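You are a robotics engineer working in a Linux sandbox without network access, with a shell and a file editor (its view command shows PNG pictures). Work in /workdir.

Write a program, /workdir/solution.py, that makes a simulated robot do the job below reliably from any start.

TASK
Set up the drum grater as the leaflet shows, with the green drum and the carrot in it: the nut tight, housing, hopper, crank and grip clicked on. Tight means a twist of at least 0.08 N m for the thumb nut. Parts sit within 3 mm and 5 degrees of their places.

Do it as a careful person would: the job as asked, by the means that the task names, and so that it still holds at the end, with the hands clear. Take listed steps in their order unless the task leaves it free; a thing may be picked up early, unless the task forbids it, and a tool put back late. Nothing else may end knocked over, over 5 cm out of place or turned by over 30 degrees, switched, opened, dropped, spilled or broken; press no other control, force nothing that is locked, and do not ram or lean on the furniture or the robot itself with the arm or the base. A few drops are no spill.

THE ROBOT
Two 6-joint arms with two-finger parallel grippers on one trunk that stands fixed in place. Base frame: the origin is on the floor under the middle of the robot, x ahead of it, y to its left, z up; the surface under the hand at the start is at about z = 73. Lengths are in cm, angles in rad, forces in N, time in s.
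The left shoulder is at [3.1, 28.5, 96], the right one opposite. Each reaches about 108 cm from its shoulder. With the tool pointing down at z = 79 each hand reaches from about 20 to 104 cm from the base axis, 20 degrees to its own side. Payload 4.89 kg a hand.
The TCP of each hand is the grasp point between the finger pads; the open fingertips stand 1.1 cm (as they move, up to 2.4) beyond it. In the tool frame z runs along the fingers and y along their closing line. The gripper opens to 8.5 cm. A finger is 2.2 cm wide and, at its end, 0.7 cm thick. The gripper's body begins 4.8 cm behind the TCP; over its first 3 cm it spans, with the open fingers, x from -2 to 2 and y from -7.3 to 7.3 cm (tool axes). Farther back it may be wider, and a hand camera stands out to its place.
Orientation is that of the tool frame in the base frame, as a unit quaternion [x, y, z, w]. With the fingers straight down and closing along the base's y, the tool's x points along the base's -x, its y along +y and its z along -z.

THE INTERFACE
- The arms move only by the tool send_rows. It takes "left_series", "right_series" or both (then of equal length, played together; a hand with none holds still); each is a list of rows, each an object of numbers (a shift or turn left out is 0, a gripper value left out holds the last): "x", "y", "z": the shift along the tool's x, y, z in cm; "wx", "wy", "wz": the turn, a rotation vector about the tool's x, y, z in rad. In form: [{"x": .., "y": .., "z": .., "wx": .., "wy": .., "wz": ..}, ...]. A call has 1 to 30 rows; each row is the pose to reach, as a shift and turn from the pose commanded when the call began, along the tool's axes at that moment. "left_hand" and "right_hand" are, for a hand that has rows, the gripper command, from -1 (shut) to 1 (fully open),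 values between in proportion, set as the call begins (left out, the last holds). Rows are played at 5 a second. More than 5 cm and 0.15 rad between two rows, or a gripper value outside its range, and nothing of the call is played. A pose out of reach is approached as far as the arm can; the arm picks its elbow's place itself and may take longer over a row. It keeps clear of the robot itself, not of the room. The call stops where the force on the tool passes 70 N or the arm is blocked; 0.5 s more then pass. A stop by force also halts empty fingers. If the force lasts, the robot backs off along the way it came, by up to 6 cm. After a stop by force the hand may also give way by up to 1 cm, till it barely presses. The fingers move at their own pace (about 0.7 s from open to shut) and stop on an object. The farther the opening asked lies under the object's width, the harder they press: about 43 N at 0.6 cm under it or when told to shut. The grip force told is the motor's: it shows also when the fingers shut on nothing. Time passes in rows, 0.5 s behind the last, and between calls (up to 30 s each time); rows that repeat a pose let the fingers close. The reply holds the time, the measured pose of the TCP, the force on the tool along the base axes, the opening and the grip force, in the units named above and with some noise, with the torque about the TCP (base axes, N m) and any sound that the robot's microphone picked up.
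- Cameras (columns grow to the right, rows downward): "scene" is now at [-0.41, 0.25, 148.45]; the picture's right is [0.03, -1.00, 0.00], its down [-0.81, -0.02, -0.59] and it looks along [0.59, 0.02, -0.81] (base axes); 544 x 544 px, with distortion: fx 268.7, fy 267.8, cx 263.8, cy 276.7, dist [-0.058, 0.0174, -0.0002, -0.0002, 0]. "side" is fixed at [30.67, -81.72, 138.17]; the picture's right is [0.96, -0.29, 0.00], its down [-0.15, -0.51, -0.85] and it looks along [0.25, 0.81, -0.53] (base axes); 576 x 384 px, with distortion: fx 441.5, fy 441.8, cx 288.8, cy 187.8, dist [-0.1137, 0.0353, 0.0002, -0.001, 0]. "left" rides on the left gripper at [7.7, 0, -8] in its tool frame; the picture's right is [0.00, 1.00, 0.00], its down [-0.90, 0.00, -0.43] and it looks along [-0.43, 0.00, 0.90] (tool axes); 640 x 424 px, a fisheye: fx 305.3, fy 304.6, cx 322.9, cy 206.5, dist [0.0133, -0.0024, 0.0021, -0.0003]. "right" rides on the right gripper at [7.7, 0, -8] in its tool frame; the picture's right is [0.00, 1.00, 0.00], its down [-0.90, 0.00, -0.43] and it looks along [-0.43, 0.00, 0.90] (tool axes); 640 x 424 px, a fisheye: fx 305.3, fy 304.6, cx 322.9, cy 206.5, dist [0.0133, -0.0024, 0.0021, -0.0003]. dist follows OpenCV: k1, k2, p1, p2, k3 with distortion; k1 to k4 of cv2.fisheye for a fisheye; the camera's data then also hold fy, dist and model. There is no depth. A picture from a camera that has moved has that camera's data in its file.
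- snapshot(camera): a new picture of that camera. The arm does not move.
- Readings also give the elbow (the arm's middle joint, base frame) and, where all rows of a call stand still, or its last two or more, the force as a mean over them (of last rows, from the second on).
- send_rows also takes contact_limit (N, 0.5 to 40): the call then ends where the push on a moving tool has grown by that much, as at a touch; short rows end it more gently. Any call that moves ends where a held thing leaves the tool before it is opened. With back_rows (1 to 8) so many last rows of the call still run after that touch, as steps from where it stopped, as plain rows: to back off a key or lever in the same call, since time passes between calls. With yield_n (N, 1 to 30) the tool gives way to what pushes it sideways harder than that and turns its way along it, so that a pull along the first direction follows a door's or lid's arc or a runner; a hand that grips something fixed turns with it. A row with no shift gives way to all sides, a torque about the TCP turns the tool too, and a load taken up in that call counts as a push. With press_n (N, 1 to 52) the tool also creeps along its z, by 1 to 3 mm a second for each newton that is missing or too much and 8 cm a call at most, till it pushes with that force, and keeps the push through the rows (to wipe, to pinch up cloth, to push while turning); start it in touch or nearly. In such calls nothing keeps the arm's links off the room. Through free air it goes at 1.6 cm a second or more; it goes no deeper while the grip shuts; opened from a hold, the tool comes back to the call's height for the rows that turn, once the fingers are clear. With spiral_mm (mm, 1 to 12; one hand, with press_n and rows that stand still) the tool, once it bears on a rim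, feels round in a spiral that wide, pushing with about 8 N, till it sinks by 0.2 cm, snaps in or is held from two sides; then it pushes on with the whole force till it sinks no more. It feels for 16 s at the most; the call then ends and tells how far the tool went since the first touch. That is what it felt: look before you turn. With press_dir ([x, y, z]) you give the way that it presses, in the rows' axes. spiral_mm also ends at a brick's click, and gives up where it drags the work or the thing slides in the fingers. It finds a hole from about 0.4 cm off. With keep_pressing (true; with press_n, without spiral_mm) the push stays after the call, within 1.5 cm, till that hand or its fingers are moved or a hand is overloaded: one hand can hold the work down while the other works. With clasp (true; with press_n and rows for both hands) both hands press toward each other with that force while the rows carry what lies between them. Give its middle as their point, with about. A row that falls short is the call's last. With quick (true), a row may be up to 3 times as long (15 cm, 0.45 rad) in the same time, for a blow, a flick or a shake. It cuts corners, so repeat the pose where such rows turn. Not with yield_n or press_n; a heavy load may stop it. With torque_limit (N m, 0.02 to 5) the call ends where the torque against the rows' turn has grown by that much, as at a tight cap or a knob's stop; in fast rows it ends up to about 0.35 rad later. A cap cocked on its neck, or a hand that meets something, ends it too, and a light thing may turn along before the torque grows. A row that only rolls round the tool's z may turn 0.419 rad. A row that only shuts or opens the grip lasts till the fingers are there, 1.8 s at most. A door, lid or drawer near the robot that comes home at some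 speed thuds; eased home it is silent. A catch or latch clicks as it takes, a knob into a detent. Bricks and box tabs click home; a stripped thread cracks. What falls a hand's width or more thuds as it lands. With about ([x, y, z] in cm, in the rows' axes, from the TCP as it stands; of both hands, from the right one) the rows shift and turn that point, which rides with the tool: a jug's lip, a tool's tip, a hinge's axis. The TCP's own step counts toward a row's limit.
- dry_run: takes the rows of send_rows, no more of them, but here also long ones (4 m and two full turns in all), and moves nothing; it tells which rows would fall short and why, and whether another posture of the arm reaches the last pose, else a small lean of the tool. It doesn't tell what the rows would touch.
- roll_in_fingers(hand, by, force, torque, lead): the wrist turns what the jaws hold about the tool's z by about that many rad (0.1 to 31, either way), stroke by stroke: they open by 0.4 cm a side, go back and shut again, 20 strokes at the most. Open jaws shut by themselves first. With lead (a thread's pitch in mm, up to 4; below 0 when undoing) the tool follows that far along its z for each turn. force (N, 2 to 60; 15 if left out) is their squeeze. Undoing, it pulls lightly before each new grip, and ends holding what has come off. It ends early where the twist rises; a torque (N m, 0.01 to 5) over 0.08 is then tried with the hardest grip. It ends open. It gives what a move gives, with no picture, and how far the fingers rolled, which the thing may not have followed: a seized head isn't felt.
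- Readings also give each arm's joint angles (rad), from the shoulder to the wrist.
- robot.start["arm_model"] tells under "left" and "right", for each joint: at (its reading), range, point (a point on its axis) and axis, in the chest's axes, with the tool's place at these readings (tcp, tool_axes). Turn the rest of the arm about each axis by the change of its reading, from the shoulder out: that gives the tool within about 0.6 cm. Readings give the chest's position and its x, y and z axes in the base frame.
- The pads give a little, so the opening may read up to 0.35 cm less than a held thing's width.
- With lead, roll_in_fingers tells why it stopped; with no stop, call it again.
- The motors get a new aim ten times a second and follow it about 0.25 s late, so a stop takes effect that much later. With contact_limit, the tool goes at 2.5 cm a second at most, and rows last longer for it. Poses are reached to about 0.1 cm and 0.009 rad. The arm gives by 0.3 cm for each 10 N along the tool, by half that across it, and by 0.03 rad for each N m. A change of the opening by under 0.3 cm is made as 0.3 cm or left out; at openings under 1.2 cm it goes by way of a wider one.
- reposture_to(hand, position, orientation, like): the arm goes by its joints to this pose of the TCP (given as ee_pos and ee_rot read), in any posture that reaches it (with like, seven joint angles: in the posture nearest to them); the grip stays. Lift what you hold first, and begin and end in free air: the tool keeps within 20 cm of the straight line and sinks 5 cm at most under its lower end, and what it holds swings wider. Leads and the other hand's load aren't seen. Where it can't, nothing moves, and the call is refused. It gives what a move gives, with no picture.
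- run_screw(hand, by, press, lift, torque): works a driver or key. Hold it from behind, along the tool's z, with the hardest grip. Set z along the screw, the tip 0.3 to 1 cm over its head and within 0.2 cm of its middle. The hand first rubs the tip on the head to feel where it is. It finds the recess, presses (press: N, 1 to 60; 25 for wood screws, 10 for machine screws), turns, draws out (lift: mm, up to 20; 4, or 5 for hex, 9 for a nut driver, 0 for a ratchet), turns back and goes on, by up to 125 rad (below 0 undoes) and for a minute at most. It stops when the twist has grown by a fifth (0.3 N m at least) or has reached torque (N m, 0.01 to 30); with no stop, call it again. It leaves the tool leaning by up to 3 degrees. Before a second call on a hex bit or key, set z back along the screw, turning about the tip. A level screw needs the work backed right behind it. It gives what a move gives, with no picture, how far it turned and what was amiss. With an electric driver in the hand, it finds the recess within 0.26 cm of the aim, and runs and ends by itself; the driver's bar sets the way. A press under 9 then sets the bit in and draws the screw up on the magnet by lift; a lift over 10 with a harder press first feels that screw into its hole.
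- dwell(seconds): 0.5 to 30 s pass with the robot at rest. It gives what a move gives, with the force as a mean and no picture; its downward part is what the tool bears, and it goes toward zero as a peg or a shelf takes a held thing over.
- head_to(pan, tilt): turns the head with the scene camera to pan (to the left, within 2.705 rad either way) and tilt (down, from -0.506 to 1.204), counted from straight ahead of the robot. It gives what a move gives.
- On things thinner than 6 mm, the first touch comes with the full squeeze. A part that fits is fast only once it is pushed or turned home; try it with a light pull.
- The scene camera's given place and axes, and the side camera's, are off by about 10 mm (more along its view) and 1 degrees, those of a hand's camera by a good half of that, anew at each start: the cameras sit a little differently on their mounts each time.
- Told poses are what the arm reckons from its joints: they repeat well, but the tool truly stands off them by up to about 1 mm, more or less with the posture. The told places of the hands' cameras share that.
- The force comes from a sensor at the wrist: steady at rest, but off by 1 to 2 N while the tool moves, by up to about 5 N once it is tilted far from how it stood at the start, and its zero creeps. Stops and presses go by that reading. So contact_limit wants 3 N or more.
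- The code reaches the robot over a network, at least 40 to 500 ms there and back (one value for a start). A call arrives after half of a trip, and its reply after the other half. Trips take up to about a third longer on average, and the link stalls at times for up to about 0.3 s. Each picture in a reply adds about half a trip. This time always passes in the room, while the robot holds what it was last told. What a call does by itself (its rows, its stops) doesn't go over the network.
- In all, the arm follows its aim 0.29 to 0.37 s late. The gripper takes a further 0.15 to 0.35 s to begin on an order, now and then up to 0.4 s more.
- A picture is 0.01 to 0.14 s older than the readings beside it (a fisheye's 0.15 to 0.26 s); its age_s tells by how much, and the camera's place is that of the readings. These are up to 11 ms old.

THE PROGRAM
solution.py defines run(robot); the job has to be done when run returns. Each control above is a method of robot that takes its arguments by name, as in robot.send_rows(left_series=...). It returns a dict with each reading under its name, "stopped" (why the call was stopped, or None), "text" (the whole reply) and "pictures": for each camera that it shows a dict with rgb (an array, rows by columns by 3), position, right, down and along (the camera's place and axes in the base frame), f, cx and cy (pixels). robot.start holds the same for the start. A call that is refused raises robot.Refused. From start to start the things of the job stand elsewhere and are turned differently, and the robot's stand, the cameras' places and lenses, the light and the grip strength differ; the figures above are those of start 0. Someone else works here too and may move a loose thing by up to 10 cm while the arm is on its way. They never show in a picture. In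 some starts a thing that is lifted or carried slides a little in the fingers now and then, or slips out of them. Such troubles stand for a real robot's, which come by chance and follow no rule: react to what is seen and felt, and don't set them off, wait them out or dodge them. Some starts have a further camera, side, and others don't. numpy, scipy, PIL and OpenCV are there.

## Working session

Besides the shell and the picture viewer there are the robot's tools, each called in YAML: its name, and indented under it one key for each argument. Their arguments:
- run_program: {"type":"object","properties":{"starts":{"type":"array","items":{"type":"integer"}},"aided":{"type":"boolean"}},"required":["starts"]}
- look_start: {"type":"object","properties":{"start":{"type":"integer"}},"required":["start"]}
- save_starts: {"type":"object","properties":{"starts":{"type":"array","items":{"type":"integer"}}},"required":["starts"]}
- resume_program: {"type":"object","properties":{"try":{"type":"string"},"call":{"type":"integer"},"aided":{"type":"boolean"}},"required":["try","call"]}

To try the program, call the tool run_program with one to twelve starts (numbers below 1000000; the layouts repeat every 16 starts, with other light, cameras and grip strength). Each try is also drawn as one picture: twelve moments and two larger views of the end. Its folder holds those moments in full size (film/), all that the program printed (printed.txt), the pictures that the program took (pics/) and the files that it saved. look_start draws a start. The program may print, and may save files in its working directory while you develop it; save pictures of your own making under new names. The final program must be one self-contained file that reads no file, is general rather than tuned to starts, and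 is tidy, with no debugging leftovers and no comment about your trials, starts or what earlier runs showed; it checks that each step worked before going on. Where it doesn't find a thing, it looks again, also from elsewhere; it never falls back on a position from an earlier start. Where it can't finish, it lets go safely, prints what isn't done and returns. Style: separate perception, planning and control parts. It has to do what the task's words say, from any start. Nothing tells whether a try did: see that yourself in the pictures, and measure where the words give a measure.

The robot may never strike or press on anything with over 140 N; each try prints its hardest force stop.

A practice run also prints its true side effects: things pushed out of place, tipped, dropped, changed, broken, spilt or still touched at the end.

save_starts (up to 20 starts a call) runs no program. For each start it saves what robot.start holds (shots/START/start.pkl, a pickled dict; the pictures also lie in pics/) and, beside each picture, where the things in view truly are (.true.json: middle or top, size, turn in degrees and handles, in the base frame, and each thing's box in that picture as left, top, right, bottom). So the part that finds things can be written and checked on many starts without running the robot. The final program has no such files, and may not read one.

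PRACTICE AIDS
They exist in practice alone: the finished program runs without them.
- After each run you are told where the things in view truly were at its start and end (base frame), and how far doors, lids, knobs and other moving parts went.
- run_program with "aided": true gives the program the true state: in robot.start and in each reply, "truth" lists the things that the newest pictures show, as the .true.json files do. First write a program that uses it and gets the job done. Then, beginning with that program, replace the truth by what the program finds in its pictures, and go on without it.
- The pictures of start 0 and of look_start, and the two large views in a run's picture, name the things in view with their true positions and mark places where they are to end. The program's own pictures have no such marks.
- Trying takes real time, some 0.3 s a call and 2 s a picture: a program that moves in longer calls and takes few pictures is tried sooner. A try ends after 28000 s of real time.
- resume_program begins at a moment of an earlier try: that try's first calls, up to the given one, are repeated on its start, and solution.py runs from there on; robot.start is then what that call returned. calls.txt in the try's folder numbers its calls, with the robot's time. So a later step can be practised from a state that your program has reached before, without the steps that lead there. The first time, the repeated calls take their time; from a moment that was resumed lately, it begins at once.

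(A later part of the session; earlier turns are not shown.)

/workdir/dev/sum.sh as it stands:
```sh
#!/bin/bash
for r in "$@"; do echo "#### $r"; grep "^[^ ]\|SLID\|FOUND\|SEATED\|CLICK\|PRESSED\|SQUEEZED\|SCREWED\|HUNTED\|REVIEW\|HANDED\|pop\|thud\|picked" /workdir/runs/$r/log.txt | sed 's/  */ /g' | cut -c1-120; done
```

```bash
cd /workdir; dev/sum.sh 022_start85 022_start29
```

```text
#### 022_start85
== bowl after call 36 real 105 cpu 29
 picked bowl right tilt 0 w 0.400 open 2.600
 SEATED bowl True [0. 0.09 0.05]
== housing after call 61 real 190 cpu 32
 picked housing right tilt 30 w 3.660 open 5.860
 HANDED OVER by right True
 CLICK housing True snap grip force 38.900 0.000
 SEATED housing True [0.01 0.04 0.08]
== drum after call 106 real 332 cpu 39
 picked drum left tilt 0 w 5.760 open 7.960
 SEATED drum True [0.13 0.11 0.36]
== bush after call 136 real 432 cpu 44
 picked bush right tilt 45 w 3.180 open 5.380
bush: the bush did not go into its seat
 FOUND bush im46 q 0.67 moved [-14.8 -14.59 9.42] [ 0.1 -51. 25.6] at [ -5.34 -14.81 20.97]
bush: the bush did not go into its seat
 FOUND bush im53 q 0.65 moved [-14.86 -14.51 9.35] [ 0.1 -50.9 25.8] at [ -5.36 -14.72 20.87]
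 picked bush right tilt 45 w 3.180 open 5.380
bush: the bush did not go into its seat
 FOUND bush im65 q 0.74 moved [-14.76 -14.33 9.49] [ -0.1 -47.2 28.5] at [ -5.31 -14.67 20.96]
bush: the bush did not go into its seat
 FOUND bush im72 q 0.75 moved [-14.83 -14.42 9.42] [ -0. -47.3 28.4] at [ -5.31 -14.7 20.92]
 #283 t655 r18 F [ 2.9 -0.2 -0.3] M [0.04 0.4 0.08] gap 0.000 P stopped in row 14 (right hand): the held thing left the 
bush: stopped in row 14 (right hand): the held thing left the tool; the commanded pose is now the measured one
 HUNTED bush [-16.962 -15.647 1.584] [ 0.007 0.019 -1. ]
 picked bush left tilt 15 w 2.300 open 4.500
 HANDED OVER by left True
 SEATED bush True [0.13 0.01 2.12]
== crank after call 342 real 1298 cpu 66
 picked crank right tilt 0 w 1.960 open 4.160
 picked crank left tilt 0 w 0.980 open 3.180
 HANDED OVER by left True
 SLID crank im104 q 0.72 moved [-0.75 -0.14 2.8 ] [ 0.3 47.7 2.4] at [14.25 -0.16 15.06]
crank: the crank has slid in the fingers
 FOUND crank im105 q 0.60 moved [-17.06 -13.31 7.21] [-14.5 -36.8 -45.6] at [ -4.96 -12.8 22.41]
 CLICK crank True snap grip force 38.700 40.000
 SEATED crank True [-0.01 0.09 1.21]
== nut after call 440 real 1675 cpu 88
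 picked nut right tilt 60 w 2.840 open 5.040
 #468 t1048 r4 quick=True torque_limit=0.3 F [ 5.3 -1.5 2.1] M [0.23 0.4 0.55] gap 2.750 P [ 9.65 -1.05 12.85] LF [ 2.6 
 SCREWED False pop short 1.511
 SEATED nut False [0.72 0.58 1.2 ]
nut: the nut is not home
 CLICK housing True snap grip force 0.500 0.000
 PRESSED HOME housing True
 #542 t1198 r10 yield_n=2 right_hand=-1.0 F [ 1.2 -0.2 0.9] M [ 0.2 -0.05 0.18] gap 2.720 P [ 8.48 0.19 13.9 ] LF [-1.5 
 SCREWED True short -0.129
 SEATED nut True [0.13 0.09 0.56]
 CLICK housing True snap grip force 0.000 0.100
 PRESSED HOME housing True
== grip after call 733 real 2928 cpu 98
 picked grip right tilt 105 w 2.140 open 4.340
 picked grip right tilt 60 w 2.140 open 4.340
 SQUEEZED True snap
 SEATED grip True [-0.03 0.09 0.44]
== hopper after call 800 real 3305 cpu 111
hopper: the hopper was moved
 HUNTED hopper [19.868 8.095 -0.037] [ 0.003 -0.009 1. ]
 picked hopper right tilt 30 w 5.800 open 8.000
hopper: stopped in row 5 (right hand): the held thing left the tool; the commanded pose is now the measured one
 HUNTED hopper [15.098 9.183 2.339] [ 0.99 -0.003 0.138]
 picked hopper right tilt 45 w 5.800 open 6.700
 CLICK hopper True snap grip force 0.000 39.000
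 SEATED hopper True [0.05 0.01 0.07]
== carrot after call 868 real 3592 cpu 122
 picked carrot left tilt 0 w 2.860 open 5.060
 SEATED carrot True [-0.24 0.22 1.32]
== pusher after call 897 real 3715 cpu 130
 picked pusher left tilt 0 w 3.180 open 5.380
 SEATED pusher True [-0.06 0.15 0.44]
The grater is set up.
== end after call 925 real 3838 cpu 133
#### 022_start29
== bowl after call 36 real 101 cpu 32
 picked bowl right tilt 15 w 0.400 open 2.600
 SEATED bowl True [0.01 0.04 0.2 ]
== housing after call 61 real 175 cpu 35
 picked housing right tilt 120 w 3.960 open 6.160
 SLID housing im15 q 0.51 moved [-0. 0.12 -0.49] [1.7 4.7 1.3] at [ 1.28 -14.4 20.69]
housing: the housing has slid in the fingers
 FOUND housing im17 q 0.50 moved [0.01 0.02 0.09] [0.1 0.4 0.1] at [ 1.26 -14.37 20.77]
 HANDED OVER by right True
 CLICK housing True snap grip force 29.800 0.000
 SEATED housing True [0. 0.03 0.21]
== drum after call 118 real 344 cpu 45
 picked drum left tilt 0 w 5.760 open 7.960
 SEATED drum True [0.08 0.14 0.48]
== bush after call 149 real 452 cpu 50
 picked bush right tilt 0 w 3.180 open 5.380
 SEATED bush True [0.16 0.02 0.49]
== crank after call 176 real 591 cpu 56
 picked crank right tilt 30 w 1.960 open 4.160
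 #203 t430 r4 press_n=31.5 clasp=True F [30.5 -0.3 0.6] M [-0.15 0.12 0.19] gap 2.010 P [ 7.44 0.07 12.93] LF [-29.9 -6.
 CLICK crank False pop grip force 30.000 29.700
 CLICK crank True snap grip force 0.800 18.900
 #231 t478 r5 F [1. 0.8 0.3] M [-0.04 0.21 0.13] gap 0.720 P stopped in row 3 (right hand): the held thing left the tool
 PRESSED HOME crank True
 SEATED crank True [-0.01 0.05 1.12]
 CLICK housing False grip force 0.100 0.000
 PRESSED HOME housing False
== nut after call 257 real 897 cpu 61
 picked nut right tilt 0 w 2.840 open 5.040
 SCREWED True short -0.077
 SEATED nut True [0.1 0.06 1.24]
== grip after call 336 real 1310 cpu 66
 picked grip right tilt 60 w 2.140 open 4.340
 SQUEEZED True snap
 SEATED grip True [-0.03 0.1 0.89]
== hopper after call 380 real 1495 cpu 72
 picked hopper right tilt 0 w 5.800 open 8.000
 CLICK hopper True snap grip force 0.100 29.900
 SEATED hopper True [0.05 0.02 0.11]
== carrot after call 407 real 1563 cpu 75
 picked carrot left tilt 90 w 2.860 open 5.060
 HANDED OVER by left True
 SEATED carrot True [-0.28 0.25 0.89]
== pusher after call 445 real 1695 cpu 96
 picked pusher left tilt 90 w 3.180 open 5.380
 HANDED OVER by left True
 SEATED pusher True [-0.04 0.05 0.44]
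The grater is set up.
== end after call 486 real 1804 cpu 103
```

```bash
cd /workdir; ls src dev runs | head -120; wc -l src/*.py
```

```text
dev:
TEXT
base0.py
base1.py
build.sh
cal0.pkl
cal1.pkl
cal11.pkl
cal12.pkl
cal13.pkl
cal14.pkl
cal15.pkl
cal2.pkl
cal3.pkl
cal4.pkl
cal5.pkl
cal6.pkl
cal8.pkl
inv0.pkl
inv1.pkl
inv11.pkl
inv12.pkl
inv13.pkl
inv14.pkl
inv15.pkl
inv2.pkl
inv3.pkl
inv4.pkl
inv5.pkl
inv6.pkl
inv8.pkl
lib.py
log.sh
m1.py
m2.py
m3.py
m4.py
measure.pkl
measure.py
measure2.pkl
measure3.pkl
mk.sh
mont.py
part.sh
run_dev.py
run_survey.py
shapes_param.py
sub.py
sum.sh
sv.py
t1.py
t10.py
t11.py
t12.py
t2.py
t3.py
t4.py
t5.py
t6.py
t7.py
t8.py
t9.py

runs:
002_start1
003_start1
004_start1
005_start0
005_start5
006_start1
006_start11
006_start12
006_start13
006_start14
006_start15
006_start2
006_start3
006_start4
006_start6
006_start8
007_start1
007_start3
008_start3
009_start3
010_start3
011_start3
012_start3
013_start17
013_start18
014_start17
014_start18
015_start19
015_start21
016_start22
016_start37
017_start38
017_start53
018_start53
019_start16
019_start54
020_start23
020_start32
021_start24
021_start69
022_start29
022_start85

src:
00_head.py
10_solid.py
12_parts.py
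20_view.py
24_fit.py
40_kin.py
42_world.py
44_grasp.py
46_transfer.py
50_find.py
60_control.py
70_survey.py
    80 src/00_head.py
   146 src/10_solid.py
   131 src/12_parts.py
   172 src/20_view.py
   221 src/24_fit.py
    73 src/40_kin.py
   305 src/42_world.py
    91 src/44_grasp.py
   341 src/46_transfer.py
   143 src/50_find.py
   171 src/60_control.py
   315 src/70_survey.py
   508 src/80_work.py
    81 src/90_job.py
  2778 total
```

```bash
cd /workdir; cat src/80_work.py
```

```text
class Handler:
    """Takes loose parts up and sets them down."""

    def __init__(self, body, scout):
        self.body, self.scout, self.world = body, scout, body.world
        self.grasps = {}

    def grip(self, name, hold, tool):
        """Goes in from where the hand stands back, shuts the fingers and checks that they stop at the part's width.

        On a part that sits in its seat the hand gives way as they shut, so that it leaves the stand unloaded."""
        body, hand = self.body, hold.hand
        body.line(hand, tool @ shift(0, 0, 1 - BACK_OFF))
        blocked = body.line(hand, tool, 0.5, contact_limit=8) or apart(body.tool(hand), tool)[0] > 0.4
        if not blocked and SEATS[name].begun(self.world, hold.part):
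            body.rest(hand, 10, opening=0, yield_n=2)
        elif not blocked:
            body.rest(hand, 2, opening=0)
        if blocked or abs(self.world.gaps[hand] - hold.grasp.width) > 0.45:
            self.world.balked.append((hand, tool))
            self.open_and_back_off(hand, hold.opening)
            raise Setback(f'the fingers missed the {name}')

    def take(self, name, hold, T):
        """Takes hold of a part at a pose. The pads centre it between them and set it square to them."""
        world, hand = self.world, hold.hand
        self.grip(name, hold, hold.moved_with(name, T))
        planned = inverse(hold.grasp.tool)
        off = nearest_twin(name, inverse(self.body.tool(hand)) @ T, planned) @ hold.grasp.tool
        self.scout.gripped[hand] = shift(off[0, 3], 0, off[2, 3]) @ turn(Y * rotation_vector(off)[1]) @ planned
        self.grasps[hand], self.scout.usual_fit[hand] = hold.grasp, 0.65
        world.poses.pop(name, None)
        world.held = {hand: (name, self.scout.gripped[hand]), other(hand): None}

    def pick(self, name, hold, views):
        body, world, hand = self.body, self.world, hold.hand
        body.park(other(hand))
        body.travel(hand, hold.tool @ shift(0, 0, -BACK_OFF), hold.opening)
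        self.scout.confirm(name, views + [body.picture(hand)])
        self.take(name, hold, world.poses[name])
        taken_at = body.tool(hand)
        if body.line(hand, shift(-4 * hold.way) @ taken_at, 0.5, contact_limit=7):
            if not self.has_lost(hand):
                body.line(hand, taken_at, 0.3, contact_limit=5)
                self.let_go(hand, hold.opening)
            raise Setback(f'the {name} could not be lifted')
        self.check_hold(hand, [body.picture(hand)])

    def hand_over(self, giver):
        """Passes the held part to the other hand, which takes it as its seat needs it; tells whether that is possible."""
        body, world, taker = self.body, self.world, other(giver)
        name = world.held[giver][0]
        plan = taker in SEATS[name].hands and plan_handover(world, name, giver, self.present_grasp(giver))
        if not plan:
            return False
        _, show, take = plan
        self.release_drum()
        body.park(taker)
        body.travel(giver, show.tool)
        body.travel(taker, take.tool @ shift(0, 0, -BACK_OFF), take.opening)
        self.check_hold(giver, [body.picture(giver), body.picture(taker)])
        self.take(name, take, world.where(name))
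        self.open_and_back_off(giver, show.opening)
        self.check_hold(taker, [body.picture(taker), body.picture(giver)])
        return True

    def has_lost(self, hand):
        return self.world.gaps[hand] < self.grasps[hand].width - max(0.25, 0.3 * self.grasps[hand].width)

    def check_hold(self, hand, views):
        if self.has_lost(hand):
            raise Setback(f'the {self.world.held[hand][0]} has slipped out of the fingers')
        if not self.scout.follow_held(hand, views):
            raise Setback(f'the {self.world.held[hand][0]} has slid in the fingers')

    def look_over(self, hand):
        """Finds out whether and how a hand still holds its part; tells whether that is known now."""
        self.body.rest(hand, 3)
        seen = not self.has_lost(hand) and self.scout.find_held(hand)
        if self.has_lost(hand):
            self.note_loss(hand)
        elif self.world.gaps[hand] < self.grasps[hand].width - 0.25:
            self.grasps[hand] = self.present_grasp(hand)
        return seen

    def present_grasp(self, hand):
        """The planned grasp or, if the part has slid, the one that the hand has now."""
        (name, lies), planned = self.world.held[hand], self.grasps[hand]
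        if alike(name, lies, inverse(planned.tool), 0.25, 4 * DEG):
            return planned
        lies = nearest_twin(name, lies, inverse(planned.tool))
        return Grasp(inverse(lies), min(planned.width, self.world.gaps[hand] + 0.1), angle_between(lies[:3, 2], -Z) / DEG, planned.cost)

    def open_and_back_off(self, hand, opening):
        self.body.rest(hand, 2, opening)
        self.body.back_off(hand, BACK_OFF)

    def let_go(self, hand, opening):
        world = self.world
        name = world.held[hand][0]
        world.poses[name], world.held[hand] = world.where(name), None
        self.open_and_back_off(hand, opening)

    def note_loss(self, hand):
        """Opens a hand that its part has slipped from, and leaves the part to be searched for."""
        name = self.world.held[hand][0]
        self.let_go(hand, self.grasps[hand].opening(1.0))
        self.scout.lose(name)

    def tool_for(self, hand, T, like):
        """The tool's pose that puts the held part at a pose, turned as nearly as can be like another."""
        name, lies = self.world.held[hand]
        return nearest_twin(name, T, like @ lies) @ inverse(lies)

    def set_down(self, hold):
        body, hand = self.body, hold.hand
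        body.travel(hand, shift(0, 0, 4) @ hold.tool)
        if self.has_lost(hand):
            raise Setback(f'the {self.world.held[hand][0]} has slipped out of the fingers')
        self.scout.follow_held(hand, [body.picture(hand)])
        tool = self.tool_for(hand, hold.part, hold.tool)
        if not body.line(hand, shift(0, 0, 0.8) @ tool, 0.5, contact_limit=6):
            body.line(hand, shift(0, 0, -0.6) @ tool, 0.1, contact_limit=4)
        self.let_go(hand, hold.opening)

    def put_aside(self, hand):
        """Sets the held part down at a free place."""
        name = self.world.held[hand][0]
        self.body.park(other(hand))
        hold = resting_hold(Space(self.world, hand), name, self.present_grasp(hand))
        if not hold:
            raise Setback(f'there is no place to set the {name} down')
        self.set_down(hold)

    def lower(self, hand):
        """Lets the held part down where the hand is, until it touches, and lets it go."""
        self.body.line(hand, shift(0, 0, -40) @ self.body.tool(hand), 0.5, contact_limit=4)
        self.let_go(hand, self.grasps[hand].opening(1.0))

    def plan(self, name):
        """How to take a loose part and where to leave it; the left hand lets the drum go if it is needed or in the way."""
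        world, plans = self.world, []
        if carry(inverse(world.stand), world.poses[name][:3, 3])[0] < -3:
            self.release_drum()
        for T in ends_swapped(name, world.poses[name]):
            world.poses[name] = T
            plans.append((*plan_transfer(world, name), T))
        cost, take, leave, world.poses[name] = min(plans, key=lambda plan: plan[0])
        if world.steadying and cost > 9:
            self.release_drum()
            return self.plan(name)
        return take, leave

    def take_up(self, name):
        """Takes a loose part up; gives where it is to be left."""
        world = self.world
        take, leave = self.plan(name)
        planned = world.poses[name]
        views = self.scout.examine(take.hand if take else self.scout.free_hand(planned[:3, 3]), name)
        if self.scout.review(name, views) or not take or not alike(name, planned, world.poses[name], 0.4, 5 * DEG):
            take, leave = self.plan(name)
        if not take:
            raise Setback(f'there is no way to take the {name}')
        self.pick(name, take, views)
        return leave

    def fetch(self, name):
        """Gets a part into a hand, held so that it can go to its seat."""
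        world = self.world
        for _ in range(5):
            leave = None if world.holder(name) else self.take_up(name)
            hand = world.holder(name)
            if isinstance(leave, Hold):
                self.set_down(leave)
            elif leave != 'other hand' and self.seat_hold(hand) or self.hand_over(hand):
                return
            else:
                self.put_aside(hand)
        raise Setback(f'the {name} cannot be held as its seat needs it')

    def seat_hold(self, hand):
        """The hold with which a hand can bring its part to the seat, or None."""
        name = self.world.held[hand][0]
        if hand not in SEATS[name].hands:
            return None
        return seat_site(seat_space(self.world, hand, name), name, [self.present_grasp(hand)]).best()

    def retake(self, name):
        """Takes hold of a part that is partly in its seat; gives the hold."""
        world, seat = self.world, SEATS[name]
        for hand in seat.hands:
            hold = seat_site(Space(world, hand, [name], making_way=True), name, at=world.poses[name]).best()
            if hold:
                self.body.park(other(hand))
                self.body.travel(hand, hold.tool @ shift(0, 0, -BACK_OFF), hold.opening)
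                return hold
        raise Setback(f'there is no way to take the {name} in its seat')

    def release_drum(self):
        if self.world.steadying:
            self.world.steadying = False
            self.open_and_back_off('left', 7.5)

    def steady_drum(self, name):
        """Holds the drum in the housing by its flange, and pushes it home, for a part that goes on at its other end."""
        if not self.world.steadying:
            self.scout.measure_base(name, self.scout.look_at_seat('bush'))
            true_up(self.world)
            hold = steadying_hold(self.world)
            if not hold:
                raise Setback('there is no way to steady the drum')
            self.body.park('right')
            self.body.travel('left', hold.tool @ shift(0, 0, -BACK_OFF), hold.opening)
            self.grip('drum', hold, hold.tool)
            self.world.steadying = True
        self.body.press('left', SEATS['drum'].way(self.world), 4, 4)


THREAD_PITCH = 0.125
FREE_RUN = 26.0   # how far in rad a nut that has just caught can be spun on without meeting the crank
TIGHT = 0.2       # the twist in N m to which it is done up


class Screwing:
    """The strokes of a hand that holds the nut at the shaft."""

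    def __init__(self, body, hold):
        world, seat = body.world, SEATS['nut']
        self.body, self.hand, self.opening = body, hold.hand, hold.opening
        self.axis, self.centre, self.nominal = seat.way(world), seat.home(world)[:3, 3], body.tool(hold.hand)
        self.first, self.last = free_turn(Space(world, self.hand), self.nominal, self.axis, self.centre, self.opening)

    @property
    def angle(self):
        middle = (self.first + self.last) / 2
        return middle + rotation_vector(self.body.tool(self.hand) @ inverse(turn(self.axis * middle) @ self.nominal)) @ self.axis

    def swing_to(self, goal, step, **options):
        """Turns the hand to an angle, going forward with the thread; gives the reason if it was stopped."""
        begun = self.angle
        angles = np.linspace(begun, goal, 2 + int(abs(goal - begun) / step))[1:]
        depths = ((self.body.tool(self.hand) - self.nominal)[:3, 3] @ self.axis
                  + THREAD_PITCH / (2 * np.pi) * np.maximum(angles - begun, 0))
        return self.body.play(self.hand, [shift(self.axis * d) @ turn(self.axis * a, self.centre) @ self.nominal
                                          for a, d in zip(angles, depths)], **options)

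    def catch(self):
        """Presses the nut on the thread while turning it; tells whether it then holds against a light pull."""
        body, hand = self.body, self.hand
        for _ in range(2):
            self.swing_to(max(self.first, self.last - 4.0), 0.14)
            self.swing_to(self.last, 0.14, **body.pressing(hand, self.axis, 5))
            body.press(hand, self.axis, 1, 4)
            if body.is_fast(hand, self.axis):
                return True
        return False

    def new_grip(self):
        self.body.rest(self.hand, 1, self.opening)
        self.swing_to(self.first, 0.4, quick=True)
        self.body.rest(self.hand, 3, 0)
        self.body.zero(self.hand)

    def twist(self):
        """The steady twist against turning on."""
        self.body.rest(self.hand, 4)
        return -self.body.twist(self.hand, self.axis, self.centre)

    def snug(self):
        """Turns on in small steps; tells whether the twist rose to a tight one."""
        for _ in range(8):
            self.swing_to(self.angle + 0.04, 0.02)
            if self.twist() > TIGHT:
                return True
        return False

    def tighten(self, free_run, has_lost):
        """Turns the nut on, quickly while it is sure to run free; tells whether it came to take a tight twist."""
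        turned = 0.0
        while turned < 2.5 * FREE_RUN:
            if self.angle > self.last - 0.15:
                self.new_grip()
                if has_lost(self.hand):
                    return False
            begun = self.angle
            if turned + self.last - begun < free_run:
                stopped = self.swing_to(self.last, 0.4, quick=True, torque_limit=1.5 * TIGHT)
            else:
                stopped = self.swing_to(self.last, 0.14, torque_limit=TIGHT)
            if stopped and self.snug():
                return True
            turned += max(self.angle - begun, 0.5) + 8 * bool(stopped)
        return False


class Fitter:
    """Puts parts in their seats."""

    def __init__(self, body, scout, handler):
        self.body, self.scout, self.handler, self.world = body, scout, handler, body.world

    def short_of(self, name):
        """How far the held part still is from where it is to be let go."""
        return SEATS[name].miss(self.world, self.world.where(name))[0] - SEATS[name].drop

    def line_up(self, hand, name):
        """Brings the held part before its seat, measuring both; gives the hold at the seat."""
        body, world, scout, handler, seat = self.body, self.world, self.scout, self.handler, SEATS[name]
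        hold = handler.seat_hold(hand)
        if not hold:
            raise Setback(f'the {name} cannot reach its seat as it is held')

        def before_seat(distance):
            return shift(-seat.way(world) * (seat.lead + distance)) @ handler.tool_for(hand, seat.release(world), hold.tool)

        body.park(other(hand))
        room = Space(world, hand).clearance(world.arms[hand].solve([before_seat(STANDOFF + d) for d in (3, 2, 1)]),
                                            world.gaps[hand], world.held[hand])
        body.travel(hand, before_seat(STANDOFF + 3 - np.append(room > 0.5, True).argmax()))
        views = [body.picture(hand)]
        handler.check_hold(hand, views)
        scout.measure_base(name, views)
        body.line(hand, before_seat(STANDOFF), 1.5)
        now = [body.picture(hand)]
        if name == 'drum':
            mouth = carry(world.poses['housing'], -5.0 * X)
            now += filter(None, [scout.look('right', mouth, 22, np.arctan2(world.stand[1, 1], world.stand[0, 1]) + 0.5, 55 * DEG)])
        handler.check_hold(hand, now)
        scout.measure_base(name, views + now)
        body.park(other(hand))
        body.line(hand, before_seat(0.3), 1.0)
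        return hold

    def advance(self, hand, name, beyond):
        """Moves the held part toward a little beyond its place, until it touches."""
        seat, body = SEATS[name], self.body
        distance = self.short_of(name) + beyond
        for stretch, pace in ((distance - 2.5, 0.35), (min(distance, 2.5), 0.12)):
            if stretch > 0 and body.line(hand, shift(seat.way(self.world) * stretch) @ body.tool(hand), pace, contact_limit=5):
                return

    def wiggle(self, hand, way, radius):
        """Pushes lightly while giving way sideways, going round a small circle and rocking about the way."""
        body = self.body
        middle, across = body.eased(hand, way), axes(way, Z + 0.1 * X)[:, :2]
        centre = self.world.where(self.world.held[hand][0])[:3, 3]
        phases = np.linspace(0, 2 * np.pi, 10) if radius else []
        poses = [shift(radius * across @ [np.cos(a), np.sin(a)]) @ turn(way * 0.25 * radius * np.sin(2 * a), centre) @ middle
                 for a in phases]
        body.play(hand, poses + [middle] * 4, **body.pressing(hand, way, 6))

    def slide_in(self, hand, name):
        """Slides the held part into its seat, feeling round where it is held up; tells whether it got there."""
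        seat, way = SEATS[name], SEATS[name].way(self.world)
        slack = 0.2 if name == 'bowl' else 0.35
        beyond = 0 if seat.drop else -0.15 if name == 'drum' else 0.3
        self.advance(hand, name, beyond)
        radii = [0, 0.08, 0.15]
        while radii and self.short_of(name) > slack and not seat.drop and not self.handler.has_lost(hand):
            before, radius = self.short_of(name), radii.pop(0)
            if radius and before > seat.lead - 0.5:
                self.body.press(hand, way, 6, 3, spiral_mm=4)
                radii = []
            else:
                self.wiggle(hand, way, radius)
            if slack < self.short_of(name) < before - 0.4:
                self.advance(hand, name, beyond)
                radii = [0, 0.08, 0.15]
        return self.short_of(name) < slack + 0.25 and not self.handler.has_lost(hand)

    def push_harder(self, hand, name, most):
        """Pushes harder and harder until a part clicks; tells whether it did.

        The crank is pushed against the left hand, in small steps so that the stand never takes much of the push."""
        body, backed = self.body, name == 'crank'
        push = body.clasp if backed else functools.partial(body.press, hand, SEATS[name].way(self.world))
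        force = 0
        while force < most and not body.has_clicked():
            force += 4.5 if backed or force else 18
            push(force, 4)
        while force > 1.5:
            force = max(1.5, force - 7) if backed else 1.5
            push(force, 4)
        return body.has_clicked()

    def before_push(self, name):
        """Takes a hand before a part that sits in its seat, for one of pushes_on; gives the hold and the tool's pose for it."""
        body, world = self.body, self.world
        true_up(world)
        hold = push_hold(world, name)
        if not hold:
            raise Setback(f'there is no way to push the {name} home')
        body.park(other(hold.hand))
        body.travel(hold.hand, hold.tool @ shift(0, 0, -BACK_OFF), hold.opening)
        self.scout.measure_base(name, [body.picture(hold.hand)])
        return hold, hold.moved_with(name, seated_pose(world, name))

    def brace_drum(self):
        """Changes the left hand's hold on the drum's flange for a touch on its end."""
        body, way = self.body, SEATS['drum'].way(self.world)
        body.rest('left', 2, 7.5)
        pads = carry(body.tool('left'), gripper_corners(5.0)[:16])
        overlap = ((pads - SEATS['drum'].home(self.world)[:3, 3]) @ way).max()
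        body.line('left', shift(-way * (overlap + 0.4)) @ body.tool('left'), 1.0)
        body.rest('left', 3, 5.0)
        body.touch('left', way, 0.8)

    def press_home(self, name):
        """Pushes with the ends of the fingers on a part that sits in its seat; tells whether it clicked."""
        body, backed = self.body, name == 'crank'
        hold, tool = self.before_push(name)
        if backed:
            self.brace_drum()
        body.line(hold.hand, tool @ shift(0, 0, -2), 1.5)
        body.line(hold.hand, tool, 0.3, contact_limit=5)
        body.tare(hold.hand)
        clicked = body.touch(hold.hand, SEATS[name].way(self.world), 1.0) and self.push_harder(hold.hand, name, 36)
        body.back_off(hold.hand, BACK_OFF)
        self.handler.release_drum()
        return clicked

    def squeeze_grip(self):
        """Squeezes grip and crank together in one hand, which leaves the stand unloaded; tells whether the grip clicked."""
        self.handler.release_drum()
        hold, tool = self.before_push('grip')
        self.handler.grip('grip', hold, tool)
        self.body.rest(hold.hand, 2)
        self.handler.open_and_back_off(hold.hand, hold.opening)
        return self.body.has_clicked()

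    def screw_on(self, hold, begun):
        """Screws the held nut on, which may be on the thread already; tells whether it got tight."""
        if not begun:
            self.advance(hold.hand, 'nut', -0.5)
        screwing = Screwing(self.body, hold)
        if not begun and not screwing.catch():
            self.withdraw(hold.hand, 'nut')
            raise Setback('the nut did not catch the thread')
        return screwing.tighten(0 if begun else FREE_RUN - 4, self.handler.has_lost)

    def refit_housing(self):
        """Presses the housing on again after its clip has come undone."""
        self.handler.release_drum()
        self.body.popped = False
        clicked = self.press_home('hopper' if 'hopper' in self.world.fitted else 'housing')
        if not clicked and self.scout.standing_proud('housing', self.scout.look_at_seat('housing')):
            self.body.popped = True
            raise Setback('the housing has come undone')

    def withdraw(self, hand, name):
        seat = SEATS[name]
        distance = seat.lead + STANDOFF - self.short_of(name)
        if distance > 0:
            self.body.line(hand, shift(-seat.way(self.world) * distance) @ self.body.tool(hand), 0.4, contact_limit=12)

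    def take_to_seat(self, name):
        """Gets a part before its seat, or takes it where it is in there already; gives the hold and which of these it was."""
        world, handler, seat = self.world, self.handler, SEATS[name]
        if not seat.backed:
            handler.release_drum()
        if not world.holder(name) and name not in world.poses:
            self.scout.hunt(name)
        true_up(world)
        begun = not world.holder(name) and seat.begun(world, world.poses[name])
        if not begun:
            handler.fetch(name)
        if seat.backed:
            handler.steady_drum(name)
        if begun:
            hold = handler.retake(name)
            handler.take(name, hold, world.poses[name])
        else:
            hold = self.line_up(world.holder(name), name)
        self.body.tare(*(HANDS if seat.backed else [hold.hand]))
        return hold, begun

    def put_in(self, name):
        """Brings a part home and lets it go; tells whether it was felt or heard to become fast, if it has to."""
        world, seat = self.world, SEATS[name]
        hold, begun = self.take_to_seat(name)
        if name == 'nut':
            fast = self.screw_on(hold, begun)
        elif self.slide_in(hold.hand, name):
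            fast = not seat.clicks or name != 'grip' and self.push_harder(hold.hand, name, 30)
        else:
            self.withdraw(hold.hand, name)
            raise Setback(f'the {name} did not go into its seat')
        if name == 'drum':
            world.poses[name], world.held[hold.hand], world.steadying = world.where(name), None, True
        else:
            self.handler.let_go(hold.hand, hold.opening)
        if seat.clicks or seat.drop:
            world.poses[name] = seated_pose(world, name)
        if seat.clicks and not fast:
            fast = self.squeeze_grip() if name == 'grip' else self.press_home(name)
        return fast

    def fit(self, name):
        """One attempt at one of the leaflet's steps."""
        world, scout, seat = self.world, self.scout, SEATS[name]
        fast = self.put_in(name)
        self.body.popped = self.body.popped and name != 'housing'
        views = scout.look_at_seat(name)
        if not scout.seated(name, views) or not fast and (not seat.clicks or scout.standing_proud(name, views)):
            raise Setback(f'the {name} is not home')
        world.fitted.append(name)
```

```bash
cd /workdir; cat src/90_job.py src/60_control.py src/00_head.py
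```

```text
# ---------------------------------------------------------------- job

ATTEMPTS = 14


class Job:
    """Works through the leaflet."""

    def __init__(self, robot, world=None):
        self.world = world or World(robot.start)
        self.body = Body(robot, self.world)
        self.scout = Scout(self.body)
        self.handler = Handler(self.body, self.scout)
        self.fitter = Fitter(self.body, self.scout, self.handler)

    def prepare(self):
        self.scout.find_stand()
        self.scout.survey()
        self.scout.take_stock()

    def step(self, name):
        """Does one of the leaflet's steps, and sees that it leaves the housing clicked on."""
        setbacks = []
        while len(setbacks) < ATTEMPTS:
            try:
                if setbacks:
                    self.recover(name, afresh=setbacks.count(setbacks[-1]) % 2 == 0)
                if name not in self.world.fitted:
                    self.secure_housing()
                    self.fitter.fit(name)
                return self.secure_housing()
            except Setback as setback:
                setbacks.append(str(setback))
                print(f'{name}: {setback}')
        raise Setback(f'the {name} could not be fitted')

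    def secure_housing(self):
        if self.body.popped and 'housing' in self.world.fitted and not any(self.world.held.values()):
            self.fitter.refit_housing()

    def recover(self, name, afresh):
        """Sorts out what became of a part after a setback. To begin afresh, it is set down and the stand is looked at."""
        handler, hand = self.handler, self.world.holder(name)
        handler.release_drum()
        if hand and (not handler.look_over(hand) or afresh) and self.world.held[hand]:
            handler.put_aside(hand)
        if afresh:
            self.scout.check_stand()

    def finish(self):
        """Lets go of everything safely and takes the hands clear."""
        handler = self.handler
        for action in [functools.partial(self.empty, hand) for hand in HANDS] + [handler.release_drum] + [
                functools.partial(self.body.park, hand) for hand in HANDS]:
            try:
                action()
            except Setback as setback:
                print(f'while clearing away: {setback}')

    def empty(self, hand):
        if self.world.held[hand] and not self.handler.has_lost(hand):
            try:
                self.handler.put_aside(hand)
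            except Setback:
                self.handler.lower(hand)
        self.world.held[hand] = None


def run(robot):
    job = Job(robot)
    try:
        job.prepare()
        for name in SEATS:
            job.step(name)
    except Setback as setback:
        print(f'Stopped: {setback}.')
    job.finish()
    missing = [name for name in SEATS if name not in job.world.fitted]
    print('Not done: ' + ', '.join(missing) + '.' if missing else 'The grater is set up.')


# ---------------------------------------------------------------- control

class Setback(Exception):
    """Something went otherwise than planned; the step may be tried again."""


GIVE = 0.03   # how far in cm an arm gives for each newton


class Body:
    """Drives the arms and keeps the world's record of them up to date."""

    def __init__(self, robot, world):
        self.robot, self.world = robot, world
        self.mounts = {hand: Mount() for hand in HANDS}
        self.reading = dict(robot.start)
        self.zeros = {hand: np.zeros((2, 3)) for hand in HANDS}
        self.sounds = ''
        self.popped = False   # whether a clip was heard to come undone
        self.note(robot.start)

    def listen(self, reply):
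        heard = str(reply.get('heard') or '')
        self.sounds += heard
        self.popped = self.popped or 'pop' in heard
        return reply

    def note(self, reply):
        self.reading.update(self.listen(reply))
        for hand in HANDS:
            self.world.joints[hand] = np.array(self.reading[hand + '_joint angles'])[[0, 1, 3, 4, 5, 6]]
            self.world.gaps[hand] = float(self.reading[hand + '_finger_gap'])
            self.world.tools[hand] = pose(Rotation.from_quat(self.reading[hand + '_ee_rot']).as_matrix(),
                                          self.reading[hand + '_ee_pos'])
        return reply

    def has_clicked(self):
        """Whether a click was heard since the last taring, other than that of a clip which had popped open."""
        return self.sounds.count('snap') > self.sounds.count('pop')

    def tool(self, hand):
        return self.world.tools[hand]

    def wrench(self, hand):
        """The force on a tool and the torque about its TCP, counted from the last taring."""
        return np.array([self.reading[hand + '_force'], self.reading[hand + '_wrist_torque']], float) - self.zeros[hand]

    def zero(self, hand):
        """Takes what a hand felt last for no load."""
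        self.zeros[hand] += self.wrench(hand)

    def tare(self, *hands):
        """Rests to learn what the hands feel without a load, and begins to listen anew."""
        self.play_together({hand: [self.tool(hand)] * 3 for hand in hands})
        self.sounds = ''
        for hand in hands:
            self.zero(hand)

    def twist(self, hand, axis, point):
        """The torque in N m that a hand feels about an axis through a point."""
        force, torque = self.wrench(hand)
        return float((torque + np.cross(self.tool(hand)[:3, 3] - point, force) / 100) @ axis)

    def play_together(self, series, **options):
        """Sends each hand's tool poses as rows; gives the reason if the robot stopped."""
        for first in range(0, max(map(len, series.values())), 30):
            for hand, poses in series.items():
                steps = inverse(self.tool(hand)) @ poses[first:first + 30]
                options[hand + '_series'] = [dict(zip(('x', 'y', 'z', 'wx', 'wy', 'wz'), map(float, [*T[:3, 3], *rotation_vector(T)])))
                                             for T in steps]
            try:
                reply = self.note(self.robot.send_rows(**options))
            except self.robot.Refused as refusal:
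                raise Setback(f'a move was refused: {refusal}') from refusal
            if reply['stopped']:
                return reply['stopped']
        return None

    def play(self, hand, poses, opening=None, **options):
        if opening is not None:
            options[hand + '_hand'] = float(np.clip(2 * opening / WIDEST - 1, -1, 1))
        return self.play_together({hand: poses}, **options)

    def line(self, hand, goal, pace=3.0, about=(0, 0, 0), **options):
        """Moves a point of the tool straight to where it is at the goal, by so many cm a row."""
        here = self.tool(hand)
        about = np.asarray(about, float)
        step = offset(here, goal, about)
        distance, angle = apart(here, goal)
        count = max(1, int(np.ceil(max(distance / pace, angle / min(0.13, 0.06 * pace)))))
        return self.play(hand, [shift(k * step[:3]) @ turn(k * step[3:], carry(here, about)) @ here
                                for k in np.minimum(1, np.arange(1, count + 2) / count)], **options)

    def back_off(self, hand, distance):
        """Draws an empty hand back along its fingers."""
        goal = self.tool(hand) @ shift(0, 0, -distance)
        if 'left the tool' in (self.line(hand, goal, 1.5) or ''):
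            self.line(hand, goal, 1.5)

    def rest(self, hand, rows=1, opening=None, **options):
        """Stands still, for the fingers to move or for a steady force reading."""
        return self.play(hand, [self.tool(hand)] * rows, opening, **options)

    def travel(self, hand, goal, opening=None, margin=1.2):
        """Takes the tool, and what it holds, to a pose by a free path."""
        world, arm = self.world, self.world.arms[hand]
        end = arm.solve(goal)[0]
        if np.isnan(end).any():
            raise Setback('out of reach')
        space, gap, load = Space(world, hand), max(world.gaps[hand], opening or 0), world.held[hand]
        path = plan_path(space, world.joints[hand], end, gap, load, margin)
        if path is None and space.clearance(world.joints[hand], gap, load)[0] < 0.6:
            self.line(hand, roomiest_way(space, self.tool(hand), world.gaps[hand], load), 0.5, contact_limit=6)
            path = plan_path(space, world.joints[hand], end, gap, load, margin)
        if path is None:
            world.balked.append((hand, goal))
            raise Setback('no free path')
        q = np.concatenate([joint_line(arm, a, b) for a, b in zip([world.joints[hand]] + path, path)] + [[end]])
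        stopped = self.play(hand, arm.forward(q)[0], opening)
        if stopped:
            raise Setback(stopped)
        distance, angle = apart(self.tool(hand), goal)
        if distance > 0.25 or angle > 0.012:
            self.line(hand, goal)
            distance, angle = apart(self.tool(hand), goal)
        if distance > 1.0 or angle > 0.06:
            world.balked.append((hand, goal))
            raise Setback('the arm fell short')

    def park(self, hand):
        """Takes an empty hand to its own side, out of the other's way."""
        if not self.world.busy(hand) and apart(self.tool(hand), PARKED[hand])[0] > 2:
            self.travel(hand, PARKED[hand])

    def pressing(self, hand, way, force):
        """The options of a call in which a hand keeps pushing along a direction."""
        return dict(press_n=force, press_dir=[float(c) for c in way @ self.tool(hand)[:3, :3]])

    def eased(self, hand, way):
        """The tool's pose, shifted so that it gives way to the force across a direction."""
        force = self.wrench(hand)[0]
        return shift(np.clip(GIVE * (force - way * (force @ way)), -0.2, 0.2)) @ self.tool(hand)

    def press(self, hand, way, force, rows=5, **options):
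        """Pushes along a direction with a set force."""
        return self.play(hand, [self.tool(hand)] * rows, **self.pressing(hand, way, force), **options)

    def touch(self, hand, way, distance):
        """Creeps along a direction until the tool meets something; tells whether it did."""
        return bool(self.line(hand, shift(way * distance) @ self.tool(hand), 0.06, contact_limit=3.5))

    def is_fast(self, hand, way):
        """Tries with a light pull whether the held part stays where it was put along a way, and leaves it in touch."""
        fast = self.line(hand, shift(-0.6 * way) @ self.tool(hand), 0.07, contact_limit=4)
        if not fast:
            self.line(hand, shift(0.7 * way) @ self.tool(hand), 0.15, contact_limit=4)
        self.press(hand, way, 1, 4)
        return bool(fast) and 'left the tool' not in fast

    def clasp(self, force, rows=5):
        """Presses both hands toward each other."""
        return self.play_together({hand: [self.tool(hand)] * rows for hand in HANDS}, press_n=force, clasp=True)

    def picture(self, hand):
        reply = self.listen(self.robot.snapshot(camera=hand))
        view = View(reply['pictures'][hand], self.mounts[hand], round(self.world.gaps[hand], 1))
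        if self.world.board is not None:
            view.balance(board_points(self.world.board))
        return view
"""Sets up the drum grater as its leaflet shows.

Parts of the program:
  shapes      the forms of the parts and of the gripper
  perception  finds the parts in the cameras' pictures by their edges and colours
  planning    arm kinematics, clearances, grasps and paths
  control     moves, grasps and force-guided insertions
  job         the leaflet's steps, each checked before the next

Lengths are in cm, angles in rad, forces in N. A pose is a 4x4 matrix.
"""
import copy
import functools
import itertools

import cv2
import numpy as np
from scipy.sparse.csgraph import dijkstra
from scipy.spatial import cKDTree
from scipy.spatial.transform import Rotation

X, Y, Z = np.eye(3)
DEG = np.pi / 180


def unit(v):
    v = np.asarray(v, float)
    return v / max(np.linalg.norm(v), 1e-12)


def pose(rotation=None, position=(0, 0, 0)):
    T = np.eye(4)
    if rotation is not None:
        T[:3, :3] = rotation
    T[:3, 3] = position
    return T


def shift(x, y=None, z=None):
    return pose(None, x if y is None else (x, y, z))


def turn(vector, about=(0, 0, 0)):
    """The turn by a rotation vector about a point."""
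    R = cv2.Rodrigues(np.asarray(vector, float))[0]
    return pose(R, np.asarray(about, float) - R @ about)


def inverse(T):
    return pose(T[:3, :3].T, -T[:3, :3].T @ T[:3, 3])


def carry(T, points):
    return points @ T[:3, :3].T + T[:3, 3]


def rotation_vector(T):
    return Rotation.from_matrix(T[:3, :3]).as_rotvec()


def axes(z, x):
    """The rotation with this z axis whose x axis lies nearest to x."""
    z = unit(z)
    x = unit(x - z * np.dot(x, z))
    return np.column_stack([x, np.cross(z, x), z])


def angle_between(a, b):
    return float(np.arccos(np.clip(np.dot(unit(a), unit(b)), -1, 1)))


def swing(a, b):
    """The rotation vector of the least turn that takes direction a to direction b."""
    return unit(np.cross(a, b)) * angle_between(a, b)


def apart(A, B):
    """The distance and the angle between two poses."""
    cosine = (np.sum(A[:3, :3] * B[:3, :3]) - 1) / 2
    return float(np.linalg.norm(A[:3, 3] - B[:3, 3])), float(np.arccos(np.clip(cosine, -1, 1)))
```

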